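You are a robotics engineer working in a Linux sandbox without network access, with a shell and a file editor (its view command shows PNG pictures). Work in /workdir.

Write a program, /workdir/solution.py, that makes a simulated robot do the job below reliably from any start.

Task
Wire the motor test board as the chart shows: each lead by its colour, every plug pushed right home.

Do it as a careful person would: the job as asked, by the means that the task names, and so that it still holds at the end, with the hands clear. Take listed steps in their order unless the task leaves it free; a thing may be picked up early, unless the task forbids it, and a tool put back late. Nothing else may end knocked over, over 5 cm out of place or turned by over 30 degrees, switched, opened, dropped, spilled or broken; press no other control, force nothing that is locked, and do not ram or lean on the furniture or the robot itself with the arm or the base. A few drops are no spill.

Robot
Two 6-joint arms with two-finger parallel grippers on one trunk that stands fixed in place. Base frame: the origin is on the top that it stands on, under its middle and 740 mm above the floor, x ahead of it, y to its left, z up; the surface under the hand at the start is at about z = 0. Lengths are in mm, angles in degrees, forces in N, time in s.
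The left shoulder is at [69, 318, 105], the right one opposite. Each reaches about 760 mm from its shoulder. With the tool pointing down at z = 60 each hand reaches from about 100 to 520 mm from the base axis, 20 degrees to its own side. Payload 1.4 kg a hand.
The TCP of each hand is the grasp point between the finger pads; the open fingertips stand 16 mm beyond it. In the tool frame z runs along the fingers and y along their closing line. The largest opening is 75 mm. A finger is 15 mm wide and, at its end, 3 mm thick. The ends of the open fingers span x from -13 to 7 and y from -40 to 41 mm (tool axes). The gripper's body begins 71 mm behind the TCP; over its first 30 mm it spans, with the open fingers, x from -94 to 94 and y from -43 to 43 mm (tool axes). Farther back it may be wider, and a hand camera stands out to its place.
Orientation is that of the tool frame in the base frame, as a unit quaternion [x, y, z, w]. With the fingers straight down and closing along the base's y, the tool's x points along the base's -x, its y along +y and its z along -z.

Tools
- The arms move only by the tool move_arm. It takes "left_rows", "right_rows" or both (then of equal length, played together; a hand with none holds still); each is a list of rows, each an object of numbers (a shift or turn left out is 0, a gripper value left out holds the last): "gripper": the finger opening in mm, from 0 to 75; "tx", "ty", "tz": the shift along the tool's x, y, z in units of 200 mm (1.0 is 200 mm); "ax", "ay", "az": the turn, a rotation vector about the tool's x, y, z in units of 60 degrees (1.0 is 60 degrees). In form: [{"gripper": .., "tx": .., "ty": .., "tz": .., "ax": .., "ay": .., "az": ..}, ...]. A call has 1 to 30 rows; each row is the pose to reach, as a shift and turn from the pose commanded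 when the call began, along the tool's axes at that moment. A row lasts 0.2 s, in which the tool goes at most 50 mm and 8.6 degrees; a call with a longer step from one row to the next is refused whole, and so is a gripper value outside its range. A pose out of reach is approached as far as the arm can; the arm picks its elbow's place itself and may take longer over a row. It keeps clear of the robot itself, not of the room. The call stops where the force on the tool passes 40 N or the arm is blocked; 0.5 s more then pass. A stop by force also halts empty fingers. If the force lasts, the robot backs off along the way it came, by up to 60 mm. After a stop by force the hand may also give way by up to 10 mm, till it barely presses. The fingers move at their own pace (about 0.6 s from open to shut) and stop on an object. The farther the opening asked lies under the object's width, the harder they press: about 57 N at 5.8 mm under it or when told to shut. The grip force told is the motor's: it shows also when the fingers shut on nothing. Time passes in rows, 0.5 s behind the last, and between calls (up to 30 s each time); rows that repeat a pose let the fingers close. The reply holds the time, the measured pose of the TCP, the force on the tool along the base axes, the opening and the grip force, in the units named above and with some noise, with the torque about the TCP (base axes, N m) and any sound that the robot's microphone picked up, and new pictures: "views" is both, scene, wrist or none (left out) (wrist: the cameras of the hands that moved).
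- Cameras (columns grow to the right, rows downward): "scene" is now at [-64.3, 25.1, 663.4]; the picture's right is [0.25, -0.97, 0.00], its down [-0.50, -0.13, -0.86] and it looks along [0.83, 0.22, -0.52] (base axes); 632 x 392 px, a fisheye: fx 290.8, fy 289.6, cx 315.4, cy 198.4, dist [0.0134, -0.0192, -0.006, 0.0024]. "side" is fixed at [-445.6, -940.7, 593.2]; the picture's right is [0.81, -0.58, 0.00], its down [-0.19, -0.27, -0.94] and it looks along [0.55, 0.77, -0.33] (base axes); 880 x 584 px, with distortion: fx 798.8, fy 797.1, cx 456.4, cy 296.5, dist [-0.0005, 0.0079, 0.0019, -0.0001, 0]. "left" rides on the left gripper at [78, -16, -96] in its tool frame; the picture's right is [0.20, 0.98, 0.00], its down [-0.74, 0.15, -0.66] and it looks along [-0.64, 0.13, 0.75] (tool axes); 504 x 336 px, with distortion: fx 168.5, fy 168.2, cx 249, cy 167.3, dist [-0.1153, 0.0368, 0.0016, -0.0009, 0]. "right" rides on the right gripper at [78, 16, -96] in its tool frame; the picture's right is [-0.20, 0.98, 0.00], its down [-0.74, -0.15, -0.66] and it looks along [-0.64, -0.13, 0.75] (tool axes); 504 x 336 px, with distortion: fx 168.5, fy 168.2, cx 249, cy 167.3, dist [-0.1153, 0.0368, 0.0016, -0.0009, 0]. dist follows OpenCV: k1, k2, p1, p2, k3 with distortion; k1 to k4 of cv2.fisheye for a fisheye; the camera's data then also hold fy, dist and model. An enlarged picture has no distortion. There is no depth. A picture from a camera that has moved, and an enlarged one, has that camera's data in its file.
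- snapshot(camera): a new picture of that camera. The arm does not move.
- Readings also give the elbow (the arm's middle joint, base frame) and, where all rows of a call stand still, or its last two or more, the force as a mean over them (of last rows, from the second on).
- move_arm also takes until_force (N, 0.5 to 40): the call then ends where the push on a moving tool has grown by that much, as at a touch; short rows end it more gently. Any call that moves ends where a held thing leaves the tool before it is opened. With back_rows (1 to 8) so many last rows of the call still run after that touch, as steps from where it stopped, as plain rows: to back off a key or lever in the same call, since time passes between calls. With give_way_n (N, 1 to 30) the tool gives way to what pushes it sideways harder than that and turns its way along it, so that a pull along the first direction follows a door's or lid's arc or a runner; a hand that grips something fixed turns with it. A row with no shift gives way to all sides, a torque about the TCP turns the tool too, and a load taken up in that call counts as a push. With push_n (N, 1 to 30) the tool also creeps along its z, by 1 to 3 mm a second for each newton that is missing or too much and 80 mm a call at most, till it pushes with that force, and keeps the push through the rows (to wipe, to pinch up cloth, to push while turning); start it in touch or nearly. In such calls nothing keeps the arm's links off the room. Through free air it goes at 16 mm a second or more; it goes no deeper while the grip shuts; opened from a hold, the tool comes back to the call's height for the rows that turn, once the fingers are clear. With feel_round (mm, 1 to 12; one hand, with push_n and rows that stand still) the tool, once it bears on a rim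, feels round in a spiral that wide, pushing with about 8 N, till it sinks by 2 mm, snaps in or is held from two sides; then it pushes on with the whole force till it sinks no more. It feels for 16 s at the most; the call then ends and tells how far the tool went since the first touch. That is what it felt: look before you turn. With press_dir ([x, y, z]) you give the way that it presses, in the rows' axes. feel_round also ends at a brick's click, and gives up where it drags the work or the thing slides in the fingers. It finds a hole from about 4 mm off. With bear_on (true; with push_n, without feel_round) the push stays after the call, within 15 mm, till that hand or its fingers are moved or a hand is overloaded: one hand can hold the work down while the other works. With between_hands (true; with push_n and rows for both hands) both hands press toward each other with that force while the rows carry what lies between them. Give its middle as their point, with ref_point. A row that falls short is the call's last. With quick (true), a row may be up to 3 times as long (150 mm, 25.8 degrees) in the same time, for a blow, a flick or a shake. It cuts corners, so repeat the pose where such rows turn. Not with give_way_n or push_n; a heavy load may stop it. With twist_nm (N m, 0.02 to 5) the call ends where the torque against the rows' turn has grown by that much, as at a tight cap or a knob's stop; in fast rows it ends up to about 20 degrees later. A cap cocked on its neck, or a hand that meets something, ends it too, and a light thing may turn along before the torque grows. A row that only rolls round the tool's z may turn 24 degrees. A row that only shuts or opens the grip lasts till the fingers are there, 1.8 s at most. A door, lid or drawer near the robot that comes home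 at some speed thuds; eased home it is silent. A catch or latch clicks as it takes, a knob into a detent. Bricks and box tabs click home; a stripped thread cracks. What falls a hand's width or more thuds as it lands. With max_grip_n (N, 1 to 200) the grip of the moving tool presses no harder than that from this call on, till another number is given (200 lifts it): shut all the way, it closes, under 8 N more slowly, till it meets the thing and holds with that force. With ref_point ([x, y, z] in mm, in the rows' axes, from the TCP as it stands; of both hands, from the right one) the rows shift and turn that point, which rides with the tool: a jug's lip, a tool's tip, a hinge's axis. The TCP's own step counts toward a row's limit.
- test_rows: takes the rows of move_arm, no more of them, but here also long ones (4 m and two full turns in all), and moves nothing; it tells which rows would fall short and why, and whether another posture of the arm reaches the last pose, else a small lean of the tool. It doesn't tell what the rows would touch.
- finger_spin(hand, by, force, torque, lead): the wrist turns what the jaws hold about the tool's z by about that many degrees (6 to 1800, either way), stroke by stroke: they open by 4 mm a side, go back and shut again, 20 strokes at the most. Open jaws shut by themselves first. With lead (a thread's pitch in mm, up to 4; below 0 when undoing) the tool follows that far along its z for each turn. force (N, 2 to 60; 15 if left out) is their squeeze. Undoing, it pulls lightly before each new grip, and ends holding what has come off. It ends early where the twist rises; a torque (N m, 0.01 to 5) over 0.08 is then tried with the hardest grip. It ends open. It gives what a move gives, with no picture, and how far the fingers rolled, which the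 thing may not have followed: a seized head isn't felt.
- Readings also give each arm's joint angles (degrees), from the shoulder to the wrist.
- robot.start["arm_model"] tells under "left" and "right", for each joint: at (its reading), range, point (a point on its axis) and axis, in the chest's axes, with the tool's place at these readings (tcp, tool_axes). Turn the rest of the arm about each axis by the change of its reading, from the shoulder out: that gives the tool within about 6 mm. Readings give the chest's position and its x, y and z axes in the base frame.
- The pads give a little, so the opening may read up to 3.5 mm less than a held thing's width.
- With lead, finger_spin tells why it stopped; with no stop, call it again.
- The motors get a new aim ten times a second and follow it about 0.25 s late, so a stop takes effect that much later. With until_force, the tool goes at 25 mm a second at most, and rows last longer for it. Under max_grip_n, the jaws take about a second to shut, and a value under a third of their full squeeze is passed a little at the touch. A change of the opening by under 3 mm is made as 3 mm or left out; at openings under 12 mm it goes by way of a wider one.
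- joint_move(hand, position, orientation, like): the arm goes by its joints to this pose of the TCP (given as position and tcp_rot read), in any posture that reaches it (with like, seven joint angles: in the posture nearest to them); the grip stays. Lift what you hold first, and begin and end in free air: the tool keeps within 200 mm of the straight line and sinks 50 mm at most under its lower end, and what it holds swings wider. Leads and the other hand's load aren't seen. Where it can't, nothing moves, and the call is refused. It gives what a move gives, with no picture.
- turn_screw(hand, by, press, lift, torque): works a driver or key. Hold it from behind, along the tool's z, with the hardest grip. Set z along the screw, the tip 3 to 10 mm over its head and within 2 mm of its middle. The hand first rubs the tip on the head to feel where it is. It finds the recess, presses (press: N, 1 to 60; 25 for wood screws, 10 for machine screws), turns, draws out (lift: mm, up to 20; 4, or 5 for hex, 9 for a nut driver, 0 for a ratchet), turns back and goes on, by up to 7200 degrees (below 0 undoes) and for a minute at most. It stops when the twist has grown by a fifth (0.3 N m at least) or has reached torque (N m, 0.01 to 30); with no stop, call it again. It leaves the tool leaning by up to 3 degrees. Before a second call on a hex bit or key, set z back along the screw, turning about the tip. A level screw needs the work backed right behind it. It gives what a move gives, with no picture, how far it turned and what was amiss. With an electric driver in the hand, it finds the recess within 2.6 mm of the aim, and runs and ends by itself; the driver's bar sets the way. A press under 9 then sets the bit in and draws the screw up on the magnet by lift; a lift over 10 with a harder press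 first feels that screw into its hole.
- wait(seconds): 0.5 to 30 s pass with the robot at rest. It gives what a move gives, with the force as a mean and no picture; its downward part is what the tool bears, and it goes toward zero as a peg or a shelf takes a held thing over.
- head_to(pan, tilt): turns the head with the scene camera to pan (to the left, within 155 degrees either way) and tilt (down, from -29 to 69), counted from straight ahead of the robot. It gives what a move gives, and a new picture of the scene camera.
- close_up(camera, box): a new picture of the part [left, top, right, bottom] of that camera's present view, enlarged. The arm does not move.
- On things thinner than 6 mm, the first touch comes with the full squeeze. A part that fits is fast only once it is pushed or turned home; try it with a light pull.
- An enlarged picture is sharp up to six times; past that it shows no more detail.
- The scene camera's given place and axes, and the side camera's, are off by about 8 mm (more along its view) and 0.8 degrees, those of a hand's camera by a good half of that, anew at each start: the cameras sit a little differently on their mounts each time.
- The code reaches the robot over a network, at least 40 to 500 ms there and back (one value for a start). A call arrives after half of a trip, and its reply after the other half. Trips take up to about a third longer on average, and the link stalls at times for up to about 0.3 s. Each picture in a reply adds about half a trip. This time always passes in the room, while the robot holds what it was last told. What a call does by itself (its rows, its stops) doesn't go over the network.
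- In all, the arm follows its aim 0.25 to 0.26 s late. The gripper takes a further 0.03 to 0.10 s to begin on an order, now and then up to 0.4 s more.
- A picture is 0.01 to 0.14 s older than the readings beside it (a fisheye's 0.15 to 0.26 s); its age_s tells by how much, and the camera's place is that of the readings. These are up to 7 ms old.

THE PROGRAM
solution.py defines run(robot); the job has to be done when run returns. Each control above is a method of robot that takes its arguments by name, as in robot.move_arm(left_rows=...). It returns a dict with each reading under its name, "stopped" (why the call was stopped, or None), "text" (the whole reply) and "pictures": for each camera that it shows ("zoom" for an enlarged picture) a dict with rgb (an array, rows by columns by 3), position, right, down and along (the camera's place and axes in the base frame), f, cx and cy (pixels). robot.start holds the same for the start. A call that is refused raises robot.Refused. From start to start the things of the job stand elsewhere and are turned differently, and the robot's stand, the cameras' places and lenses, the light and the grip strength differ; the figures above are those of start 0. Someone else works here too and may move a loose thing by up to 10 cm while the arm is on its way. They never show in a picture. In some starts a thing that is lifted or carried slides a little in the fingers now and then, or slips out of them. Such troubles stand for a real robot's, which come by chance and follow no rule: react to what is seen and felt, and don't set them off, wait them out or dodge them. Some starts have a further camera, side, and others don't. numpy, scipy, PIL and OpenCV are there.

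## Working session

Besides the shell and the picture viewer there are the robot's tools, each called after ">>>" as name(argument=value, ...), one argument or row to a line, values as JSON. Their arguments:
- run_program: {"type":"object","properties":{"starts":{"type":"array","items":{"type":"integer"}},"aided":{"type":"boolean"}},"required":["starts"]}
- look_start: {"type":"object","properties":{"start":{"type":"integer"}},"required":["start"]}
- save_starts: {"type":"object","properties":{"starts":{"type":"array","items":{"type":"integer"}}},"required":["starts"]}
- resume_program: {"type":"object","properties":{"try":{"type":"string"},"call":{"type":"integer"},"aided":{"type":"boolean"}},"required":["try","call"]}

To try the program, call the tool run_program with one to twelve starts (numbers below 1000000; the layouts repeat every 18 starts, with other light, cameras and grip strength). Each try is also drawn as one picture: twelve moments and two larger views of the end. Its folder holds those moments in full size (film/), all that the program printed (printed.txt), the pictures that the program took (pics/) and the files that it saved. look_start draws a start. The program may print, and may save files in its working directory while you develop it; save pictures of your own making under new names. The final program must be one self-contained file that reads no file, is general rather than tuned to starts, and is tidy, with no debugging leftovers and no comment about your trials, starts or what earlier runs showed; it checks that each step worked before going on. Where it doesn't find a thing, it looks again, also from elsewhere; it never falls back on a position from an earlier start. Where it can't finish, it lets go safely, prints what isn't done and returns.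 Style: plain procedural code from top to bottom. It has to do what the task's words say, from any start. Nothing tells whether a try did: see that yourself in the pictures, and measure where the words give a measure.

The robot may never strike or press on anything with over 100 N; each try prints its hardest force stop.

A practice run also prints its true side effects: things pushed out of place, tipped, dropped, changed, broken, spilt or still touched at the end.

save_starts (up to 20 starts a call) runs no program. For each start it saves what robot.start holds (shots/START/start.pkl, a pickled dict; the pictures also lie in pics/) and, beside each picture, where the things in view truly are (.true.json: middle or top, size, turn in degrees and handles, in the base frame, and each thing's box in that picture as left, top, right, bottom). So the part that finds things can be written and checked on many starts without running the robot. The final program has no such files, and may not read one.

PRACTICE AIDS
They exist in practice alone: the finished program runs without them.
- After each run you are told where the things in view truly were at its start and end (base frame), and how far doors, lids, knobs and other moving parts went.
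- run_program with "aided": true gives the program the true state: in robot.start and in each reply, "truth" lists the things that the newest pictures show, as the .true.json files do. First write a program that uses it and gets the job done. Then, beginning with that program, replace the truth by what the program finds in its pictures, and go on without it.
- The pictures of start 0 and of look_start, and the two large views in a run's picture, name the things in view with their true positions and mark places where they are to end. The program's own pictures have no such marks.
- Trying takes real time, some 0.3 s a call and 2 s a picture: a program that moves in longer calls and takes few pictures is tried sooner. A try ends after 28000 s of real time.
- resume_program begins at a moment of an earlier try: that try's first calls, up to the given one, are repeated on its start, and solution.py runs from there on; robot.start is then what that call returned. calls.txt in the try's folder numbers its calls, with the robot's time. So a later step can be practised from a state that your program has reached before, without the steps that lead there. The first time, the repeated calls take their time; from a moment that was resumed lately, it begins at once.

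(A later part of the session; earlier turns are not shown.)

View /workdir/v/a.png

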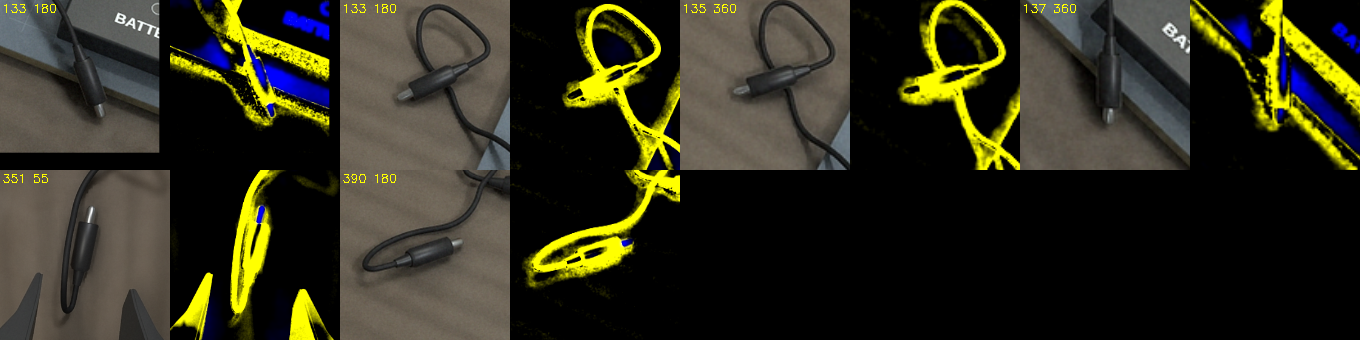

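```bash
cd /workdir && ls && cat build.sh && wc -l src/*.py && cat src/p1_head.py src/p2_arm.py
```

```text
__pycache__
ba.pkl
ba.py
boards.pkl
build.sh
cal.pkl
cal.py
cal2.pkl
dbg.py
e.py
e1.py
e2.py
e3.py
e4.py
e5.py
e6.py
e7.py
e8.py
ed.py
kin.py
last.py
lg.py
lib0.py
m1.py
m2.py
m3.py
m4.py
m5.py
m6.py
mock.py
mont.py
off.py
pics
runs
selfedge.pkl
shots
sm.py
solution.py
src
src_024
src_026
start0
t.py
t1.py
t2.py
t3.py
t4.py
t5.py
t6.py
t7.py
t8.py
t9.py
tcal.py
tfind.py
theld.py
util.py
v
vis0.py
#!/bin/sh
cd /workdir
if [ -n "$1" ]; then cat src/p*.py dbg.py "$@" > solution.py; else cat src/p*.py > solution.py; fi
python3 -m py_compile solution.py && (python3 -m pyflakes solution.py 2>/dev/null | grep -v redefin | head; true)
  138 src/p1_head.py
  214 src/p2_arm.py
  341 src/p3_cam.py
  388 src/p4_see.py
  451 src/p5_job.py
  168 src/p9_run.py
 1700 total
"""Wire the motor test board as its chart shows.

The robot finds the board, reads the chart and calibrates its arms and cameras
on the sockets. Then, plug by plug, it picks the plug off the table, swings it
upright between the fingers against the side of a block, aims the pin with the
hand's camera and pushes until the plug snaps home.

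Lengths are in mm and angles in degrees. A pose is (position, rotation matrix).
A plug is (middle, unit vector toward its pin). All state lives in the dict `job`.
"""
import contextlib
import itertools
import re

import cv2
import numpy as np
from scipy import ndimage
from scipy.optimize import least_squares
from scipy.spatial.transform import Rotation

# The board, in its own frame: origin under POWER, x toward the motors.
SOCKETS = {
    "A": (116, 114), "B": (116, 38), "C": (116, -38), "D": (116, -114),
    "1": (42, 78), "2": (42, 28), "3": (42, -28), "4": (42, -78), "POWER": (0, 0),
    "BATTERY": (-72, 90), "FUSE IN": (-72, -40), "FUSE OUT": (-72, -108),
}
PATTERN = np.array(list(SOCKETS.values()), float)
TOP = 30.0
# Boxes are (x from, x to, y from, y to, height).
PLATE = (-123, 177, -180, 180, 12)
BLOCKS = [(-25, 59, -104, 104, TOP), (-104, -56, 60, 140, TOP), (-104, -56, -138, -14, TOP)]
MOTORS = [box for y in (114, 38, -38, -114)
          for box in ((90, 166, y - 28, y + 28, TOP), (135, 165, y - 22, y + 20, 50))]
DRIVER_GREEN = np.array([0.83, 1.0, 0.79])
# The chart draws the board to scale; these are its sheet's corners in that drawing.
SHEET = np.array([[213, 210], [213, -210], [-126, -210], [-126, 210]], float)

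# A plug's outline: distance from its middle toward the pin, and radius there.
PLUG_ALONG = np.array([-22.5, -13.5, -13.4, -11.0, 13.5, 13.6, 22.5])
PLUG_RADIUS = np.array([2.5, 3.5, 4.5, 5.9, 5.9, 2.75, 2.75])
PIN_END, SHOULDER, HEEL, BODY_RADIUS, PIN_RADIUS = 22.5, 13.5, -11.0, 5.9, 2.75
SWING_ARM = PIN_END - PIN_RADIUS - HEEL
HANG_OUT, HANG_DOWN = 55.0, 215.0  # where a lead's other end hangs from the hand that holds one plug
CARRY_HEIGHT = 330.0
SLACK_LEAD = 195.0  # up to this distance between its plugs, a lead does not pull
HUES = {"red": 2, "yellow": 47, "green": 135, "blue": 222}
COLOURS = [*HUES, "white", "black"]

# The arms.
HANDS = ("left", "right")
ARM_BASE = {"left": np.array([60.0, 300, 105]), "right": np.array([60.0, -300, 105])}
MIRROR = {"left": -1, "right": 1}
SHOULDER_OUT, UPPER_ARM, FOREARM, WRIST, ELBOW_BEND = 20.0, 264.0, 252.25, 74.0, 13.76
WRIST_TO_TCP = np.array([44.0, 0, 166.3])
JOINT_MIN = np.array([-148.0, -88, 37, -88, 2, -118])
JOINT_MAX = np.array([173.0, 118, 175, 88, 178, 118])
JOINT_STEP = np.array([5.0, 5, 6, 7, 7, 7])
STIFFNESS = np.radians([80, 80, 80, 12, 12, 12])  # N m per degree
FRICTION = np.array([0.25, 0.65, 0.7, 0.6, 0.5, 0.35])  # degrees that a joint trails its command
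SAG = np.array([0, 0.07, 0.07, 0.5, 1.0, 0])  # degrees per N m that the readings miss
LINK_MASS = np.array([1.47, 0.98, 0.47, 0.4, 0.7])
NEAREST = 205.0  # a raised hand keeps this far from its arm's base
STANCES = ((50, 215), (-35, 380), (10, 400))  # where a hand waits: degrees to its own side, and reach
UP = np.array([0.0, 0, 1])
PAD = np.array([-1.0, 0, 10])  # where the fingers press on a plug, in the tool's frame
GRIP_AT = -6.5  # where along a plug they take it
LIGHT_GRIP = 1.5  # N; lets a plug swing between the pads
HELD_ANGLE = 20.0  # held at this angle to the fingers, a plug points about straight away from the wrist


class Trouble(Exception):
    """A step did not work; the text says how."""


# ---------------------------------------------------------------- geometry

def unit(v):
    v = np.asarray(v, float)
    return v / np.maximum(np.linalg.norm(v, axis=-1, keepdims=True), 1e-9)


def length(v):
    return np.linalg.norm(v, axis=-1)


def turn(vector):
    """Rotation matrix of a rotation vector in degrees."""
    return cv2.Rodrigues(np.radians(np.asarray(vector, float)))[0]


def turn_between(first, second):
    """Rotation vector, in the first frame's axes, that takes it to the second."""
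    return np.degrees(cv2.Rodrigues(first.T @ second)[0].ravel())


def heading(v):
    return np.degrees(np.arctan2(v[1], v[0]))


def direction(azimuth, elevation=0.0):
    a, e = np.broadcast_arrays(np.radians(azimuth), np.radians(elevation))
    return np.stack([np.cos(a) * np.cos(e), np.sin(a) * np.cos(e), np.sin(e)], -1)


def wrap(angle):
    return (angle + 180) % 360 - 180


def at_height(points, z):
    xy = np.asarray(points, float)[..., :2]
    return np.concatenate([xy, np.full_like(xy[..., :1], z)], -1)


def circle(count):
    return direction(np.arange(count) * 360 / count)[:, :2]


def ramp(value, zero, one):
    return np.clip((value - zero) / (one - zero), 0, 1)


def tool_rotation(azimuth, tilt):
    """Fingers down, swung by tilt toward azimuth; the camera is on the opposite side."""
    return turn([0, 0, azimuth]) @ turn([0, 180 - tilt, 0])


def from_board(board, points):
    return np.asarray(points, float) @ turn([0, 0, board[2]]).T + at_height(board, 0)


def to_board(board, points):
    return (np.asarray(points, float) - at_height(board, 0)) @ turn([0, 0, board[2]])


def socket_place(board, name):
    return from_board(board, at_height(SOCKETS[name], TOP))


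# ---------------------------------------------------------------- arm model

def chain(hand, joints):
    """Each joint's axis and a point on it, and the tool's pose."""
    mirror = MIRROR[hand]
    swing = turn([0, 0, mirror * joints[0]])
    pitches = np.cumsum(joints[1:4]) - [0, ELBOW_BEND, 0]
    points = [ARM_BASE[hand], ARM_BASE[hand] + SHOULDER_OUT * swing[:, 0]]
    for link, pitch in zip((UPPER_ARM, FOREARM, WRIST), np.radians(pitches)):
        points.append(points[-1] + link * (np.sin(pitch) * swing[:, 0] + np.cos(pitch) * UP))
    wrist = swing @ turn([0, pitches[2], 0])
    tool = wrist @ turn([mirror * (joints[4] - 90), 0, 0]) @ turn([0, 0, mirror * joints[5]])
    axes = [mirror * UP, *[swing[:, 1]] * 3, mirror * wrist[:, 0], mirror * tool[:, 2]]
    return np.array(axes), np.array(points + points[-1:]), (points[-1] + tool @ WRIST_TO_TCP, tool)


def pose_of(hand, joints):
    return chain(hand, joints)[2]


def joints_of(hand, pose):
    """Inverse of pose_of; beyond the arm's reach the elbow comes out straight."""
    mirror = MIRROR[hand]
    wrist = pose[0] - pose[1] @ WRIST_TO_TCP - ARM_BASE[hand]
    tool = turn([0, 0, -heading(wrist)]) @ pose[1]
    pitch = np.arctan2(tool[0, 2], tool[2, 2]) % (2 * np.pi)
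    out = np.hypot(wrist[0], wrist[1]) - SHOULDER_OUT - WRIST * np.sin(pitch)
    rise = wrist[2] - WRIST * np.cos(pitch)
    cosine = (out ** 2 + rise ** 2 - UPPER_ARM ** 2 - FOREARM ** 2) / (2 * UPPER_ARM * FOREARM)
    elbow = np.arccos(min(1.0, max(-1.0, cosine)))
    shoulder = np.arctan2(out, rise) - np.arctan2(FOREARM * np.sin(elbow), UPPER_ARM + FOREARM * np.cos(elbow))
    joints = [mirror * np.arctan2(wrist[1], wrist[0]), shoulder, elbow, pitch - shoulder - elbow,
              mirror * np.arctan2(-tool[1, 2], np.hypot(tool[1, 0], tool[1, 1])),
              mirror * np.arctan2(tool[1, 0], tool[1, 1])]
    return np.degrees(joints) + [0, 0, ELBOW_BEND, -ELBOW_BEND, 90, 0]


def levers(hand, joints, point):
    """How far a point that rides with the tool moves per radian of each joint (6 by 3)."""
    axes, pivots, _ = chain(hand, joints)
    return np.cross(axes, point - pivots)


def droop(hand, joints):
    """How far the arm's weight bends each joint beyond its reading."""
    axes, pivots, (_, tool) = chain(hand, joints)
    centres = np.vstack([(pivots[1:5] + pivots[2:6]) / 2, pivots[5] + tool @ [10, 0, 80]])
    moments = np.array([LINK_MASS[max(j - 1, 0):] @ (centres[max(j - 1, 0):] - pivots[j]) for j in range(6)])
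    return SAG * 9.81e-3 * (axes[:, 1] * moments[:, 0] - axes[:, 0] * moments[:, 1])


def read_pose(job, hand):
    reply = job["reply"]
    return np.array(reply[hand + "_position"], float), Rotation.from_quat(reply[hand + "_tcp_rot"]).as_matrix()


def read_joints(job, hand):
    return joints_of(hand, read_pose(job, hand))


def true_pose(job, hand, joints=None):
    """Where the tool really is when the motors stand at these angles (default: now)."""
    joints = read_joints(job, hand) if joints is None else joints
    position, rotation = pose_of(hand, joints + job["offset"][hand] + droop(hand, joints))
    return position + job["shift"][hand], rotation


def motor_angles(job, hand, pose):
    joints = joints_of(hand, (pose[0] - job["shift"][hand], pose[1]))
    return joints - job["offset"][hand] - droop(hand, joints)


def reach_of(hand, place):
    return length((place - ARM_BASE[hand])[:2])


def slack(job, hand, pose):
    """Degrees left to the nearest joint limit at a pose; below 0 it is out of reach."""
    joints = joints_of(hand, (pose[0] - job["shift"][hand], pose[1]))
    motors = joints - job["offset"][hand]
    return min((motors - JOINT_MIN).min(), (JOINT_MAX - motors).min(), joints[2] - JOINT_MIN[2])


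# ---------------------------------------------------------------- moving

def call(job, control, **arguments):
    try:
        reply = getattr(job["robot"], control)(**arguments)
    except job["robot"].Refused as refusal:
        raise Trouble(f"{control} was refused: {refusal}") from None
    if "left_position" in reply:
        job["reply"] = reply
    for line in reply["text"].splitlines():
        if line.startswith("heard"):
            job["sounds"] += re.findall("snap|pop", line)
    return reply


def anchor(job, hand):
    """Command the arm by its joints to stay where it is; afterwards the command is known exactly."""
    joints = job["command"][hand] = read_joints(job, hand)
    position, rotation = pose_of(hand, joints)
    with contextlib.suppress(Trouble):
        call(job, "joint_move", hand=hand, position=position.tolist(),
             orientation=Rotation.from_matrix(rotation).as_quat().tolist(), like=np.insert(joints, 2, 0).tolist())


def settle(job, hand):
    """Let the arm come to rest in free air and see that it stands where it was told to."""
    call(job, "wait", seconds=0.5)
    if (np.abs(job["command"][hand] - read_joints(job, hand)) > 1.5 * FRICTION + 0.5).any():
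        anchor(job, hand)


def drive(job, hand, aims, step=40.0, grip=None, **options):
    """Command a list of motor angles in turn, in rows of at most step mm."""
    path = [job["command"][hand]]
    for aim in aims:
        aim = np.clip(aim, JOINT_MIN - [0, 0, 5, 0, 0, 0], JOINT_MAX)
        for count in itertools.count(1):
            between = np.linspace(path[-1], aim, count + 1)
            poses = [pose_of(hand, joints) for joints in between]
            if all(length(b[0] - a[0]) <= step and length(turn_between(a[1], b[1])) <= 8.3
                   for a, b in zip(poses, poses[1:])):
                break
        path += list(between[1:])
    for first in range(1, len(path), 30):
        origin, axes = pose_of(hand, path[first - 1])
        rows = []
        for joints in path[first:first + 30]:
            position, rotation = pose_of(hand, joints)
            values = np.r_[(position - origin) @ axes / 200, turn_between(axes, rotation) / 60]
            rows.append(dict(zip(("tx", "ty", "tz", "ax", "ay", "az"), values.tolist())))
            job["command"][hand] = joints
        if grip is not None:
            rows[0]["gripper"] = float(grip)
        reply = call(job, "move_arm", **{hand + "_rows": rows}, **options)
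        if reply["stopped"]:
            anchor(job, hand)
            raise Trouble(reply["stopped"])


def move(job, hand, poses, **options):
    """Take the real tool through poses, leading each joint by what its friction holds back."""
    last, aims = read_joints(job, hand), []
    for pose in poses:
        joints = motor_angles(job, hand, pose)
        aims.append(joints + FRICTION * np.clip((joints - last) / 0.15, -1, 1))
        last = joints
    drive(job, hand, aims, **options)
    if np.abs(job["command"][hand] - read_joints(job, hand)).max() > 12:
        anchor(job, hand)
        raise Trouble("the arm does not follow")


def line(start, end, step=25.0):
    """Poses along the straight way from one pose (left out) to another."""
    spin = turn_between(start[1], end[1])
    count = int(max(length(end[0] - start[0]) / step, length(spin) / 7)) + 1
    return [(start[0] + part * (end[0] - start[0]), start[1] @ turn(part * spin))
            for part in np.arange(1, count + 1) / count]


def slide(job, hand, pose, step=25.0, **options):
    move(job, hand, line(true_pose(job, hand), pose, step), **options)


def press_on(job, hand, pose):
    """Step toward a pose against a resistance, keeping up the load that each joint bears already."""
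    joints, aim = read_joints(job, hand), motor_angles(job, hand, pose)
    lead = job["command"][hand] - joints
    load = lead - np.clip(lead, -FRICTION, FRICTION)
    drive(job, hand, [aim + load + FRICTION * np.clip((aim - joints) / 0.15, -1, 1)], step=12)


def tool_point(pose, point):
    return pose[0] + pose[1] @ point


def pushing(hand, joints, point, force):
    """The command that makes a point of the tool push with a force while the motors stand at these angles."""
    return joints + levers(hand, joints, tool_point(pose_of(hand, joints), point)) @ force / 1000 / STIFFNESS


def come_down(job, hand, point, target, tolerance, beyond):
    """Aim a point of the tool at a target with the wrist, then lower it there from the shoulder."""
    for tries_left in range(7, -1, -1):
        joints, command = read_joints(job, hand), job["command"][hand].copy()
        arms = np.radians(levers(hand, joints, tool_point(pose_of(hand, joints), point))[[1, 3, 4]])
        change = np.linalg.solve(arms.T, target - tool_point(true_pose(job, hand), point))
        misses = np.abs(change[1:]) * length(arms[1:])
        if misses.max() < tolerance or not tries_left:
            break
        for joint, angle, miss in zip((3, 4), change[1:], misses):
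            if miss >= tolerance:
                lead = max(FRICTION[joint], np.sign(angle) * (command[joint] - joints[joint]))
                command[joint] = joints[joint] + np.clip(angle + np.sign(angle) * lead, -5, 5)
        drive(job, hand, [command])
    command[1] = joints[1] + change[0] + FRICTION[1] + beyond / length(arms[0])
    drive(job, hand, [command], step=8)


def relax(job, hand):
    drive(job, hand, [read_joints(job, hand)])


def set_grip(job, hand, opening, force=200):
    drive(job, hand, [job["command"][hand]], grip=opening, max_grip_n=force)


def opening(job, hand):
    return job["reply"][hand + "_opening"]
```

```bash
cd /workdir && cat src/p3_cam.py
```

```text
# ---------------------------------------------------------------- cameras

def as_view(picture):
    """A picture with its pinhole model: place, axes (as columns) and lens matrix."""
    return {"rgb": picture["rgb"], "place": np.array(picture["position"], float),
            "axes": np.array([picture["right"], picture["down"], picture["along"]], float).T,
            "lens": np.array([[picture["f"], 0, picture["cx"]],
                              [0, picture.get("fy", picture["f"]), picture["cy"]], [0, 0, 1.0]])}


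def to_pixel(view, points):
    seen = (np.asarray(points, float) - view["place"]) @ (view["axes"] @ view["lens"].T)
    return seen[..., :2] / np.maximum(seen[..., 2:], 1e-3)


def sight(view, pixels):
    return unit(at_height(pixels, 1) @ np.linalg.inv(view["axes"] @ view["lens"].T))


def on_level(view, pixels, z):
    rays = sight(view, pixels)
    return view["place"] + rays * (z - view["place"][2]) / np.minimum(rays[..., 2:], -1e-3)


def in_picture(view, points, border=0):
    pixels = to_pixel(view, points)
    return ((pixels >= border) & (pixels < np.array(view["rgb"].shape[1::-1]) - border)).all(-1)


def sample(image, pixels):
    """Interpolated image values at any array of pixels."""
    count = pixels.size // 2
    grid = np.zeros((count // 1024 + 1, 1024, 2), np.float32)
    grid.reshape(-1, 2)[:count] = np.clip(pixels.reshape(-1, 2), -9, 9999)
    values = cv2.remap(image, grid, None, cv2.INTER_LINEAR, borderMode=cv2.BORDER_REPLICATE)
    return values.reshape(grid.size // 2, -1)[:count].reshape(pixels.shape[:-1] + image.shape[2:])


def level_grid(low, high, step, z):
    xs, ys = np.arange(low[0], high[0], step), np.arange(low[1], high[1], step)
    return at_height(np.stack(np.meshgrid(xs, ys, indexing="ij"), -1), z)


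def remounted(view, error):
    """The view of a camera that sits off its given place by a shift and a turn in its own axes."""
    return dict(view, place=view["place"] + view["axes"] @ error[:3], axes=view["axes"] @ turn(error[3:]))


def in_frame(view, pose):
    return dict(view, place=(view["place"] - pose[0]) @ pose[1], axes=pose[1].T @ view["axes"])


def out_of_frame(view, pose):
    return dict(view, place=pose[0] + pose[1] @ view["place"], axes=pose[1] @ view["axes"])


def close_up(job, camera, rays):
    """An enlarged picture that takes in the rays (in the camera's axes)."""
    whole = job["whole"][camera]
    size = np.array(whole["rgb"].shape[1::-1], float)
    rays = unit(rays)
    rays[:, 2] = np.maximum(rays[:, 2], 0.4)
    lens = (np.zeros(3), np.zeros(3), as_view(whole)["lens"], np.array(whole["dist"], float))
    project = cv2.fisheye.projectPoints if whole.get("model") == "fisheye" else cv2.projectPoints
    pixels = project(rays[None], *lens)[0].reshape(-1, 2)
    shape = np.ones(2) if camera == "scene" else size / size[0]
    half = shape * np.clip((np.ptp(pixels, axis=0) / shape).max(), size[0] / 6, (size / shape).min()) / 2
    middle = np.clip((pixels.min(0) + pixels.max(0)) / 2, half, size - half)
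    box = np.round(np.r_[middle - half, middle + half]).astype(int).tolist()
    view = as_view(call(job, "close_up", camera=camera, box=box)["pictures"]["zoom"])
    view["rgb"] = (view["rgb"] * job["balance"][camera]).astype(np.float32)
    return remounted(view, job["mount"][camera])


def ball(middle, radius):
    return middle + radius * np.vstack([np.eye(3), -np.eye(3)])


def look_from_head(job, target, radius):
    """Turn the head to a place and take an enlarged picture of its surroundings."""
    way = target - job["eye"]
    tilt = np.degrees(np.arctan2(-way[2], length(way[:2])))
    reply = call(job, "head_to", pan=float(heading(way)), tilt=float(min(tilt, 68)))
    whole = remounted(as_view(reply["pictures"]["scene"]), job["mount"]["scene"])
    middle = (target - whole["place"]) @ whole["axes"]
    return close_up(job, "scene", ball(middle, radius))


def hand_camera(job, hand, pose):
    """The hand's camera, without a new picture, if the tool stood at a pose."""
    return out_of_frame(remounted(job["camera"][hand], job["mount"][hand]), pose)


def look_from_hand(job, hand, points):
    """An enlarged picture from a hand's camera that takes in the points."""
    pose = true_pose(job, hand)
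    camera = hand_camera(job, hand, pose)
    view = close_up(job, hand, (points - camera["place"]) @ camera["axes"])
    return dict(view, place=camera["place"], axes=camera["axes"])


# ---------------------------------------------------------------- sockets

def find_discs(view, low, high):
    """Places at the sockets' height that look like a small disc on a plain ground."""
    step = 0.8
    grid = level_grid(low, high, step, TOP)
    image = cv2.GaussianBlur(sample(np.log(view["rgb"] + 12), to_pixel(view, grid)), (0, 0), 0.5)

    def shifted(way):
        return cv2.warpAffine(image, np.c_[np.eye(2), -way / step], image.shape[1::-1])

    def gap(first, second):
        return cv2.transform(cv2.absdiff(first, second), np.ones((1, 3)) / 3)

    contrast, uneven, last = np.inf, 0, shifted(5 * circle(12)[-1])
    for way in circle(12):
        outside = shifted(5 * way)
        contrast = np.minimum(contrast, np.maximum(gap(outside, shifted(1.8 * way)), gap(outside, shifted(2.9 * way))))
        uneven, last = uneven + gap(outside, last) / 12, outside
    score = (contrast - uneven) * in_picture(view, grid, 4)
    peaks = (score == ndimage.maximum_filter(score, 11)) & (score > 0.04)
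    return grid[peaks][np.argsort(-score[peaks])[:40]]


def disc_middle(view, guess):
    """The middle of a socket's rim near a guess, or None if no such rim shows."""
    image = cv2.GaussianBlur(view["rgb"], (0, 0), 0.6)
    ways, radii = at_height(circle(32), 0), np.arange(1.5, 5.6, 0.1)
    middle = guess
    for _ in range(3):
        rings = sample(image, to_pixel(view, middle + radii[:, None, None] * ways))
        gap = np.abs(rings - np.median(rings[-8:], 0)).mean(-1)
        rim = radii[::-1][np.argmax(gap[::-1] > 0.35 * gap[:-10].max(0), 0)]
        fit = least_squares(lambda c: rim - c[2] - ways[:, :2] @ c[:2], [0, 0, np.median(rim)],
                            loss="cauchy", f_scale=0.15)
        middle = middle + at_height(fit.x, 0)
    return middle if 2.8 < fit.x[2] < 4.7 and np.mean(np.abs(fit.fun) < 0.3) > 0.7 else None


def socket_near(view, guess):
    """The middle of a socket, even a half hidden one, near a guess in a close picture; and how clear it is."""
    image = cv2.GaussianBlur(np.log(view["rgb"] + 15), (0, 0), 0.9)
    ways = at_height(circle(24), 0)

    def score(shifts):
        rings = at_height(shifts, 0)[:, None, None] + np.array([2.8, 3.6, 4.4])[:, None, None] * ways
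        hole, rim, block = np.moveaxis(sample(image, to_pixel(view, guess + rings)), 1, 0)
        steps = np.array([length(hole - rim), length(rim - block)])
        return np.sqrt((steps / (steps + 0.4)).prod(0)).mean(1) - 0.001 * length(shifts) ** 2

    grid = level_grid((-9, -9), (9, 9), 0.3, 0).reshape(-1, 3)[:, :2]
    shift, clearness = best_of(score, grid[score(grid).argmax()], [0.15, 0.15], 3, 50)
    return guess + at_height(shift, 0), clearness


def match_pattern(discs, near=None):
    """How many discs the socket pattern explains at best, the board's pose then, and where it puts the sockets."""
    seen, model = discs[:, :2] @ [1, 1j], PATTERN @ [1, 1j]
    i, j = np.nonzero(~np.eye(len(seen), dtype=bool))
    best = (0, None, None)
    for a, b in itertools.combinations(range(len(model)), 2):
        spin = (seen[i] - seen[j]) / (model[a] - model[b])
        shift = seen[i] - spin * model[a]
        likely = (np.abs(np.abs(spin) - 1) < 0.15) & (np.abs(np.angle(spin, deg=True)) < 60)
        if near is not None:
            likely &= (np.abs(shift - near[:2] @ [1, 1j]) < 60) & (np.abs(np.angle(spin, deg=True) - near[2]) < 14)
        if likely.any():
            spin, shift = spin[likely], shift[likely]
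            placed = spin[:, None] * model + shift[:, None]
            fits = np.maximum(0, 1 - (np.abs(placed[..., None] - seen).min(2) / 5) ** 2).sum(1)
            k = fits.argmax()
            if fits[k] > best[0]:
                best = (fits[k], np.array([shift[k].real, shift[k].imag, np.angle(spin[k], deg=True)]),
                        at_height(np.c_[placed[k].real, placed[k].imag], TOP))
    return best


def find_sockets(view, near):
    """The pixel of each socket that a roughly known camera shows of a roughly known board."""
    pixels = to_pixel(view, find_discs(view, near[:2] - [170, 210], near[:2] + [220, 210]))
    trials = []
    for pitch, roll in itertools.product((0, -4, 4), repeat=2):
        leaning = dict(view, axes=turn([roll, pitch, 0]) @ view["axes"])
        middle = at_height(near, TOP)
        leaning["place"] = view["place"] + middle - on_level(leaning, to_pixel(view, middle), TOP)
        trials.append((*match_pattern(on_level(leaning, pixels, TOP), near), leaning))
    fit, _, places, leaning = max(trials, key=lambda trial: trial[0])
    found, discs = {}, on_level(leaning, pixels, TOP)
    for name, place in zip(SOCKETS, places if fit > 4.5 else []):
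        misses = length(discs - place)
        middle = disc_middle(leaning, discs[misses.argmin()]) if misses.min() < 7 else None
        if middle is not None:
            found[name] = to_pixel(leaning, middle)
    return found


def find_board(job):
    """Set the board's rough pose from the head's pictures."""
    for target in ([350, 80, 0], [350, 350, 0], [350, -250, 0], [550, 80, 0]):
        target = np.array(target, float)
        view = look_from_head(job, target, 380)
        fit, board, _ = match_pattern(find_discs(view, target - [260, 400, 0], target + [260, 400, 0]))
        if fit > 7:
            job["board"] = board
            job["balance"]["scene"] *= white_balance([(view, find_sockets(view, board), None)])
            return
    raise Trouble("the board is not in sight")


# ---------------------------------------------------------------- calibration

def fingertips(gap):
    """The points of the fingertips, in the tool's frame, that stand out most in its camera's picture."""
    return np.array([[6.3, side * (gap / 2 + 1.7), 15.5] for side in (-1, 1)])


def tip_pixels(view, gap):
    """Where the two dark, narrow fingertips end in a picture."""
    light = cv2.GaussianBlur(np.log(view["rgb"][..., 1] + 15), (0, 0), 0.7)
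    across, ahead = np.meshgrid(np.arange(-22, 22, 0.1), np.arange(-22, 22, 0.1))
    places, patches, scores = [], [], []
    for tip in fingertips(gap):
        forward = unit(np.cross([0, 1, 0], tip - view["place"]))
        places.append(tip + across[..., None] * [0, 1, 0] + ahead[..., None] * forward * np.sign(forward[2]))
        patches.append(sample(light, to_pixel(view, places[-1])))
        inside, outside = ([np.roll(patches[-1], (-on, -aside), (0, 1)) for aside, on in probes] for probes in (
            ((0, -8), (0, -20), (0, -35)), ((0, 10), (-25, 5), (25, 5), (-42, -15), (42, -15))))
        scores.append(np.sort(outside, 0)[:2].mean(0) - np.max(inside, 0))
    # A camera that sits off its place shifts both tips alike.
    both = sum(ndimage.maximum_filter(score, 31) for score in scores) * (np.hypot(across, ahead) < 18)
    common = np.hypot(across - across.flat[both.argmax()], ahead - ahead.flat[both.argmax()]) < 3
    pixels = []
    for place, patch, score in zip(places, patches, scores):
        row, column = np.unravel_index((score * common).argmax(), score.shape)
        row += np.diff(patch[row - 12:row + 13, column]).argmax() - 12
        steps = np.diff(patch[row - 6, column - 32:column + 33])
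        pixels.append(to_pixel(view, place[row, column + (steps[:32].argmin() + steps[32:].argmax() - 31) // 2]))
    return np.array(pixels)


def find_fingertips(job, hand):
    """Show the fingers against the bright driver block: (view in the tool's frame, opening, pixels of the tips)."""
    middle = from_board(job["board"], [17, 0, TOP])
    azimuth, views = heading(middle - ARM_BASE[hand]), []
    poses = [(middle + 36 * UP - (12 + tilt) * direction(azimuth), tool_rotation(azimuth, tilt))
             for tilt in (0, 10, 20, 30, 38)]
    position, rotation = next((pose for pose in poses if slack(job, hand, pose) > 4), poses[-1])
    travel(job, hand, (position + 15 * UP, rotation), 100, grip=50)
    for aside in (-7, 7):
        slide(job, hand, (position + aside * direction(azimuth + 60), rotation))
        pose = true_pose(job, hand)
        views.append(in_frame(look_from_hand(job, hand, pose[0] + fingertips(105) @ pose[1].T), pose))
    view = dict(views[0], rgb=np.maximum(views[0]["rgb"], views[1]["rgb"]))
    return view, opening(job, hand), tip_pixels(view, opening(job, hand))


def calibration_poses(job, hand, count):
    """Poses with a good view of the sockets, as unlike each other as can be."""
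    sockets = from_board(job["board"], at_height(PATTERN, TOP))
    poses = []
    for azimuth, tilt, z, back in itertools.product(range(-150, 151, 25), (0, 15, 30), (110, 170), (20, 70, 120)):
        pose = (at_height(sockets.mean(0), z) - back * direction(azimuth), tool_rotation(azimuth, tilt))
        rays = unit(sockets - hand_camera(job, hand, pose)["place"])
        x, y, z = (rays @ pose[1]).T
        seen = (rays[:, 2] < -0.5) & (x < 0) & (-x < 0.65 * z) & (np.abs(y) < z)
        if seen.sum() >= 8 and slack(job, hand, pose) > 3 and clear(job, hand, pose, 75, 25):
            poses.append(pose)
    if not poses:
        return []
    angles = np.array([joints_of(hand, pose) for pose in poses]) * [1, 1, 1, 1, 1.5, 0.6]
    chosen = [int(length(angles - angles.mean(0)).argmax())]
    while len(chosen) < min(count, len(poses)):
        chosen.append(int(length(angles[:, None] - angles[chosen]).min(1).argmax()))
    return [poses[k] for k in sorted(chosen, key=lambda k: angles[k, 5])]


def white_balance(sightings):
    """Channel gains that give the driver block its known green around its sockets."""
    colours = [np.median(sample(view["rgb"], to_pixel(view, on_level(view, found[name], TOP)
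                                                      + at_height(7 * circle(16), 0))), 0)
               for view, found, _ in sightings for name in found if name in ("1", "2", "3", "4", "POWER")]
    gains = DRIVER_GREEN / np.median(unit(colours), 0)
    return gains / gains.mean()


def solve_calibration(job, sightings, tips):
    """Fit the board's pose, the cameras' mounts and the joints' offsets to all that was seen."""
    spread = np.r_[30, 30, 4, [8] * 3, [0.7] * 3, ([4] * 3 + [0.45] * 3) * 2,
                   [0.5, 0.8, 1.2, 2.5, 2.5, 2.5] * 2, [10, 10, 5] * 2]
    rough = job["board"]

    def misfit(guess):
        values = guess * spread
        job["board"] = rough + values[:3]
        job["mount"] = dict(zip(("scene",) + HANDS, values[3:21].reshape(3, 6)))
        job["offset"] = dict(zip(HANDS, values[21:33].reshape(2, 6)))
        job["shift"] = dict(zip(HANDS, values[33:].reshape(2, 3)))
        errors = [guess]
        for camera, seen in sightings.items():
            for view, found, joints in seen:
                if camera == "scene":
                    model = remounted(view, job["mount"][camera])
                else:
                    model = dict(hand_camera(job, camera, true_pose(job, camera, joints)), lens=view["lens"])
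                places = from_board(job["board"], at_height([SOCKETS[name] for name in found], TOP))
                angles = (to_pixel(model, places) - list(found.values())) / view["lens"][0, 0]
                errors.append(angles.ravel() / (0.0005 if camera == "scene" else 0.004))
        for hand, (view, gap, pixels) in tips.items():
            angles = (to_pixel(remounted(view, job["mount"][hand]), fingertips(gap)) - pixels) / view["lens"][0, 0]
            errors.append(angles.ravel() / 0.001)
        return np.concatenate(errors)

    fit = least_squares(misfit, np.zeros(len(spread)), loss="soft_l1", f_scale=2.5)
    return np.sqrt(np.mean(misfit(fit.x) ** 2))


def calibrate(job):
    """Look at the sockets with every camera and learn how the readings differ from the truth."""
    view = look_from_head(job, from_board(job["board"], [20, 0, TOP]), 190)
    sightings = {"scene": [(view, find_sockets(view, job["board"]), None)]}
    tips = {}
    for hand in HANDS:
        sightings[hand] = []
        for pose in calibration_poses(job, hand, 6):
            travel(job, hand, pose, grip=75)
            settle(job, hand)
            view = look_from_hand(job, hand, from_board(job["board"], at_height(PATTERN * 1.15, TOP)))
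            found = find_sockets(view, job["board"])
            if len(found) >= 5:
                sightings[hand].append((view, found, read_joints(job, hand)))
        if len(sightings[hand]) < 2:
            raise Trouble(f"the {hand} hand's camera does not show the sockets")
        job["balance"][hand] *= white_balance(sightings[hand])
        tips[hand] = find_fingertips(job, hand)
        park(job, hand)
    if solve_calibration(job, sightings, tips) > 1.5:
        solve_calibration(job, sightings, {})
        raise Trouble("the cameras do not agree on where the board is")
```

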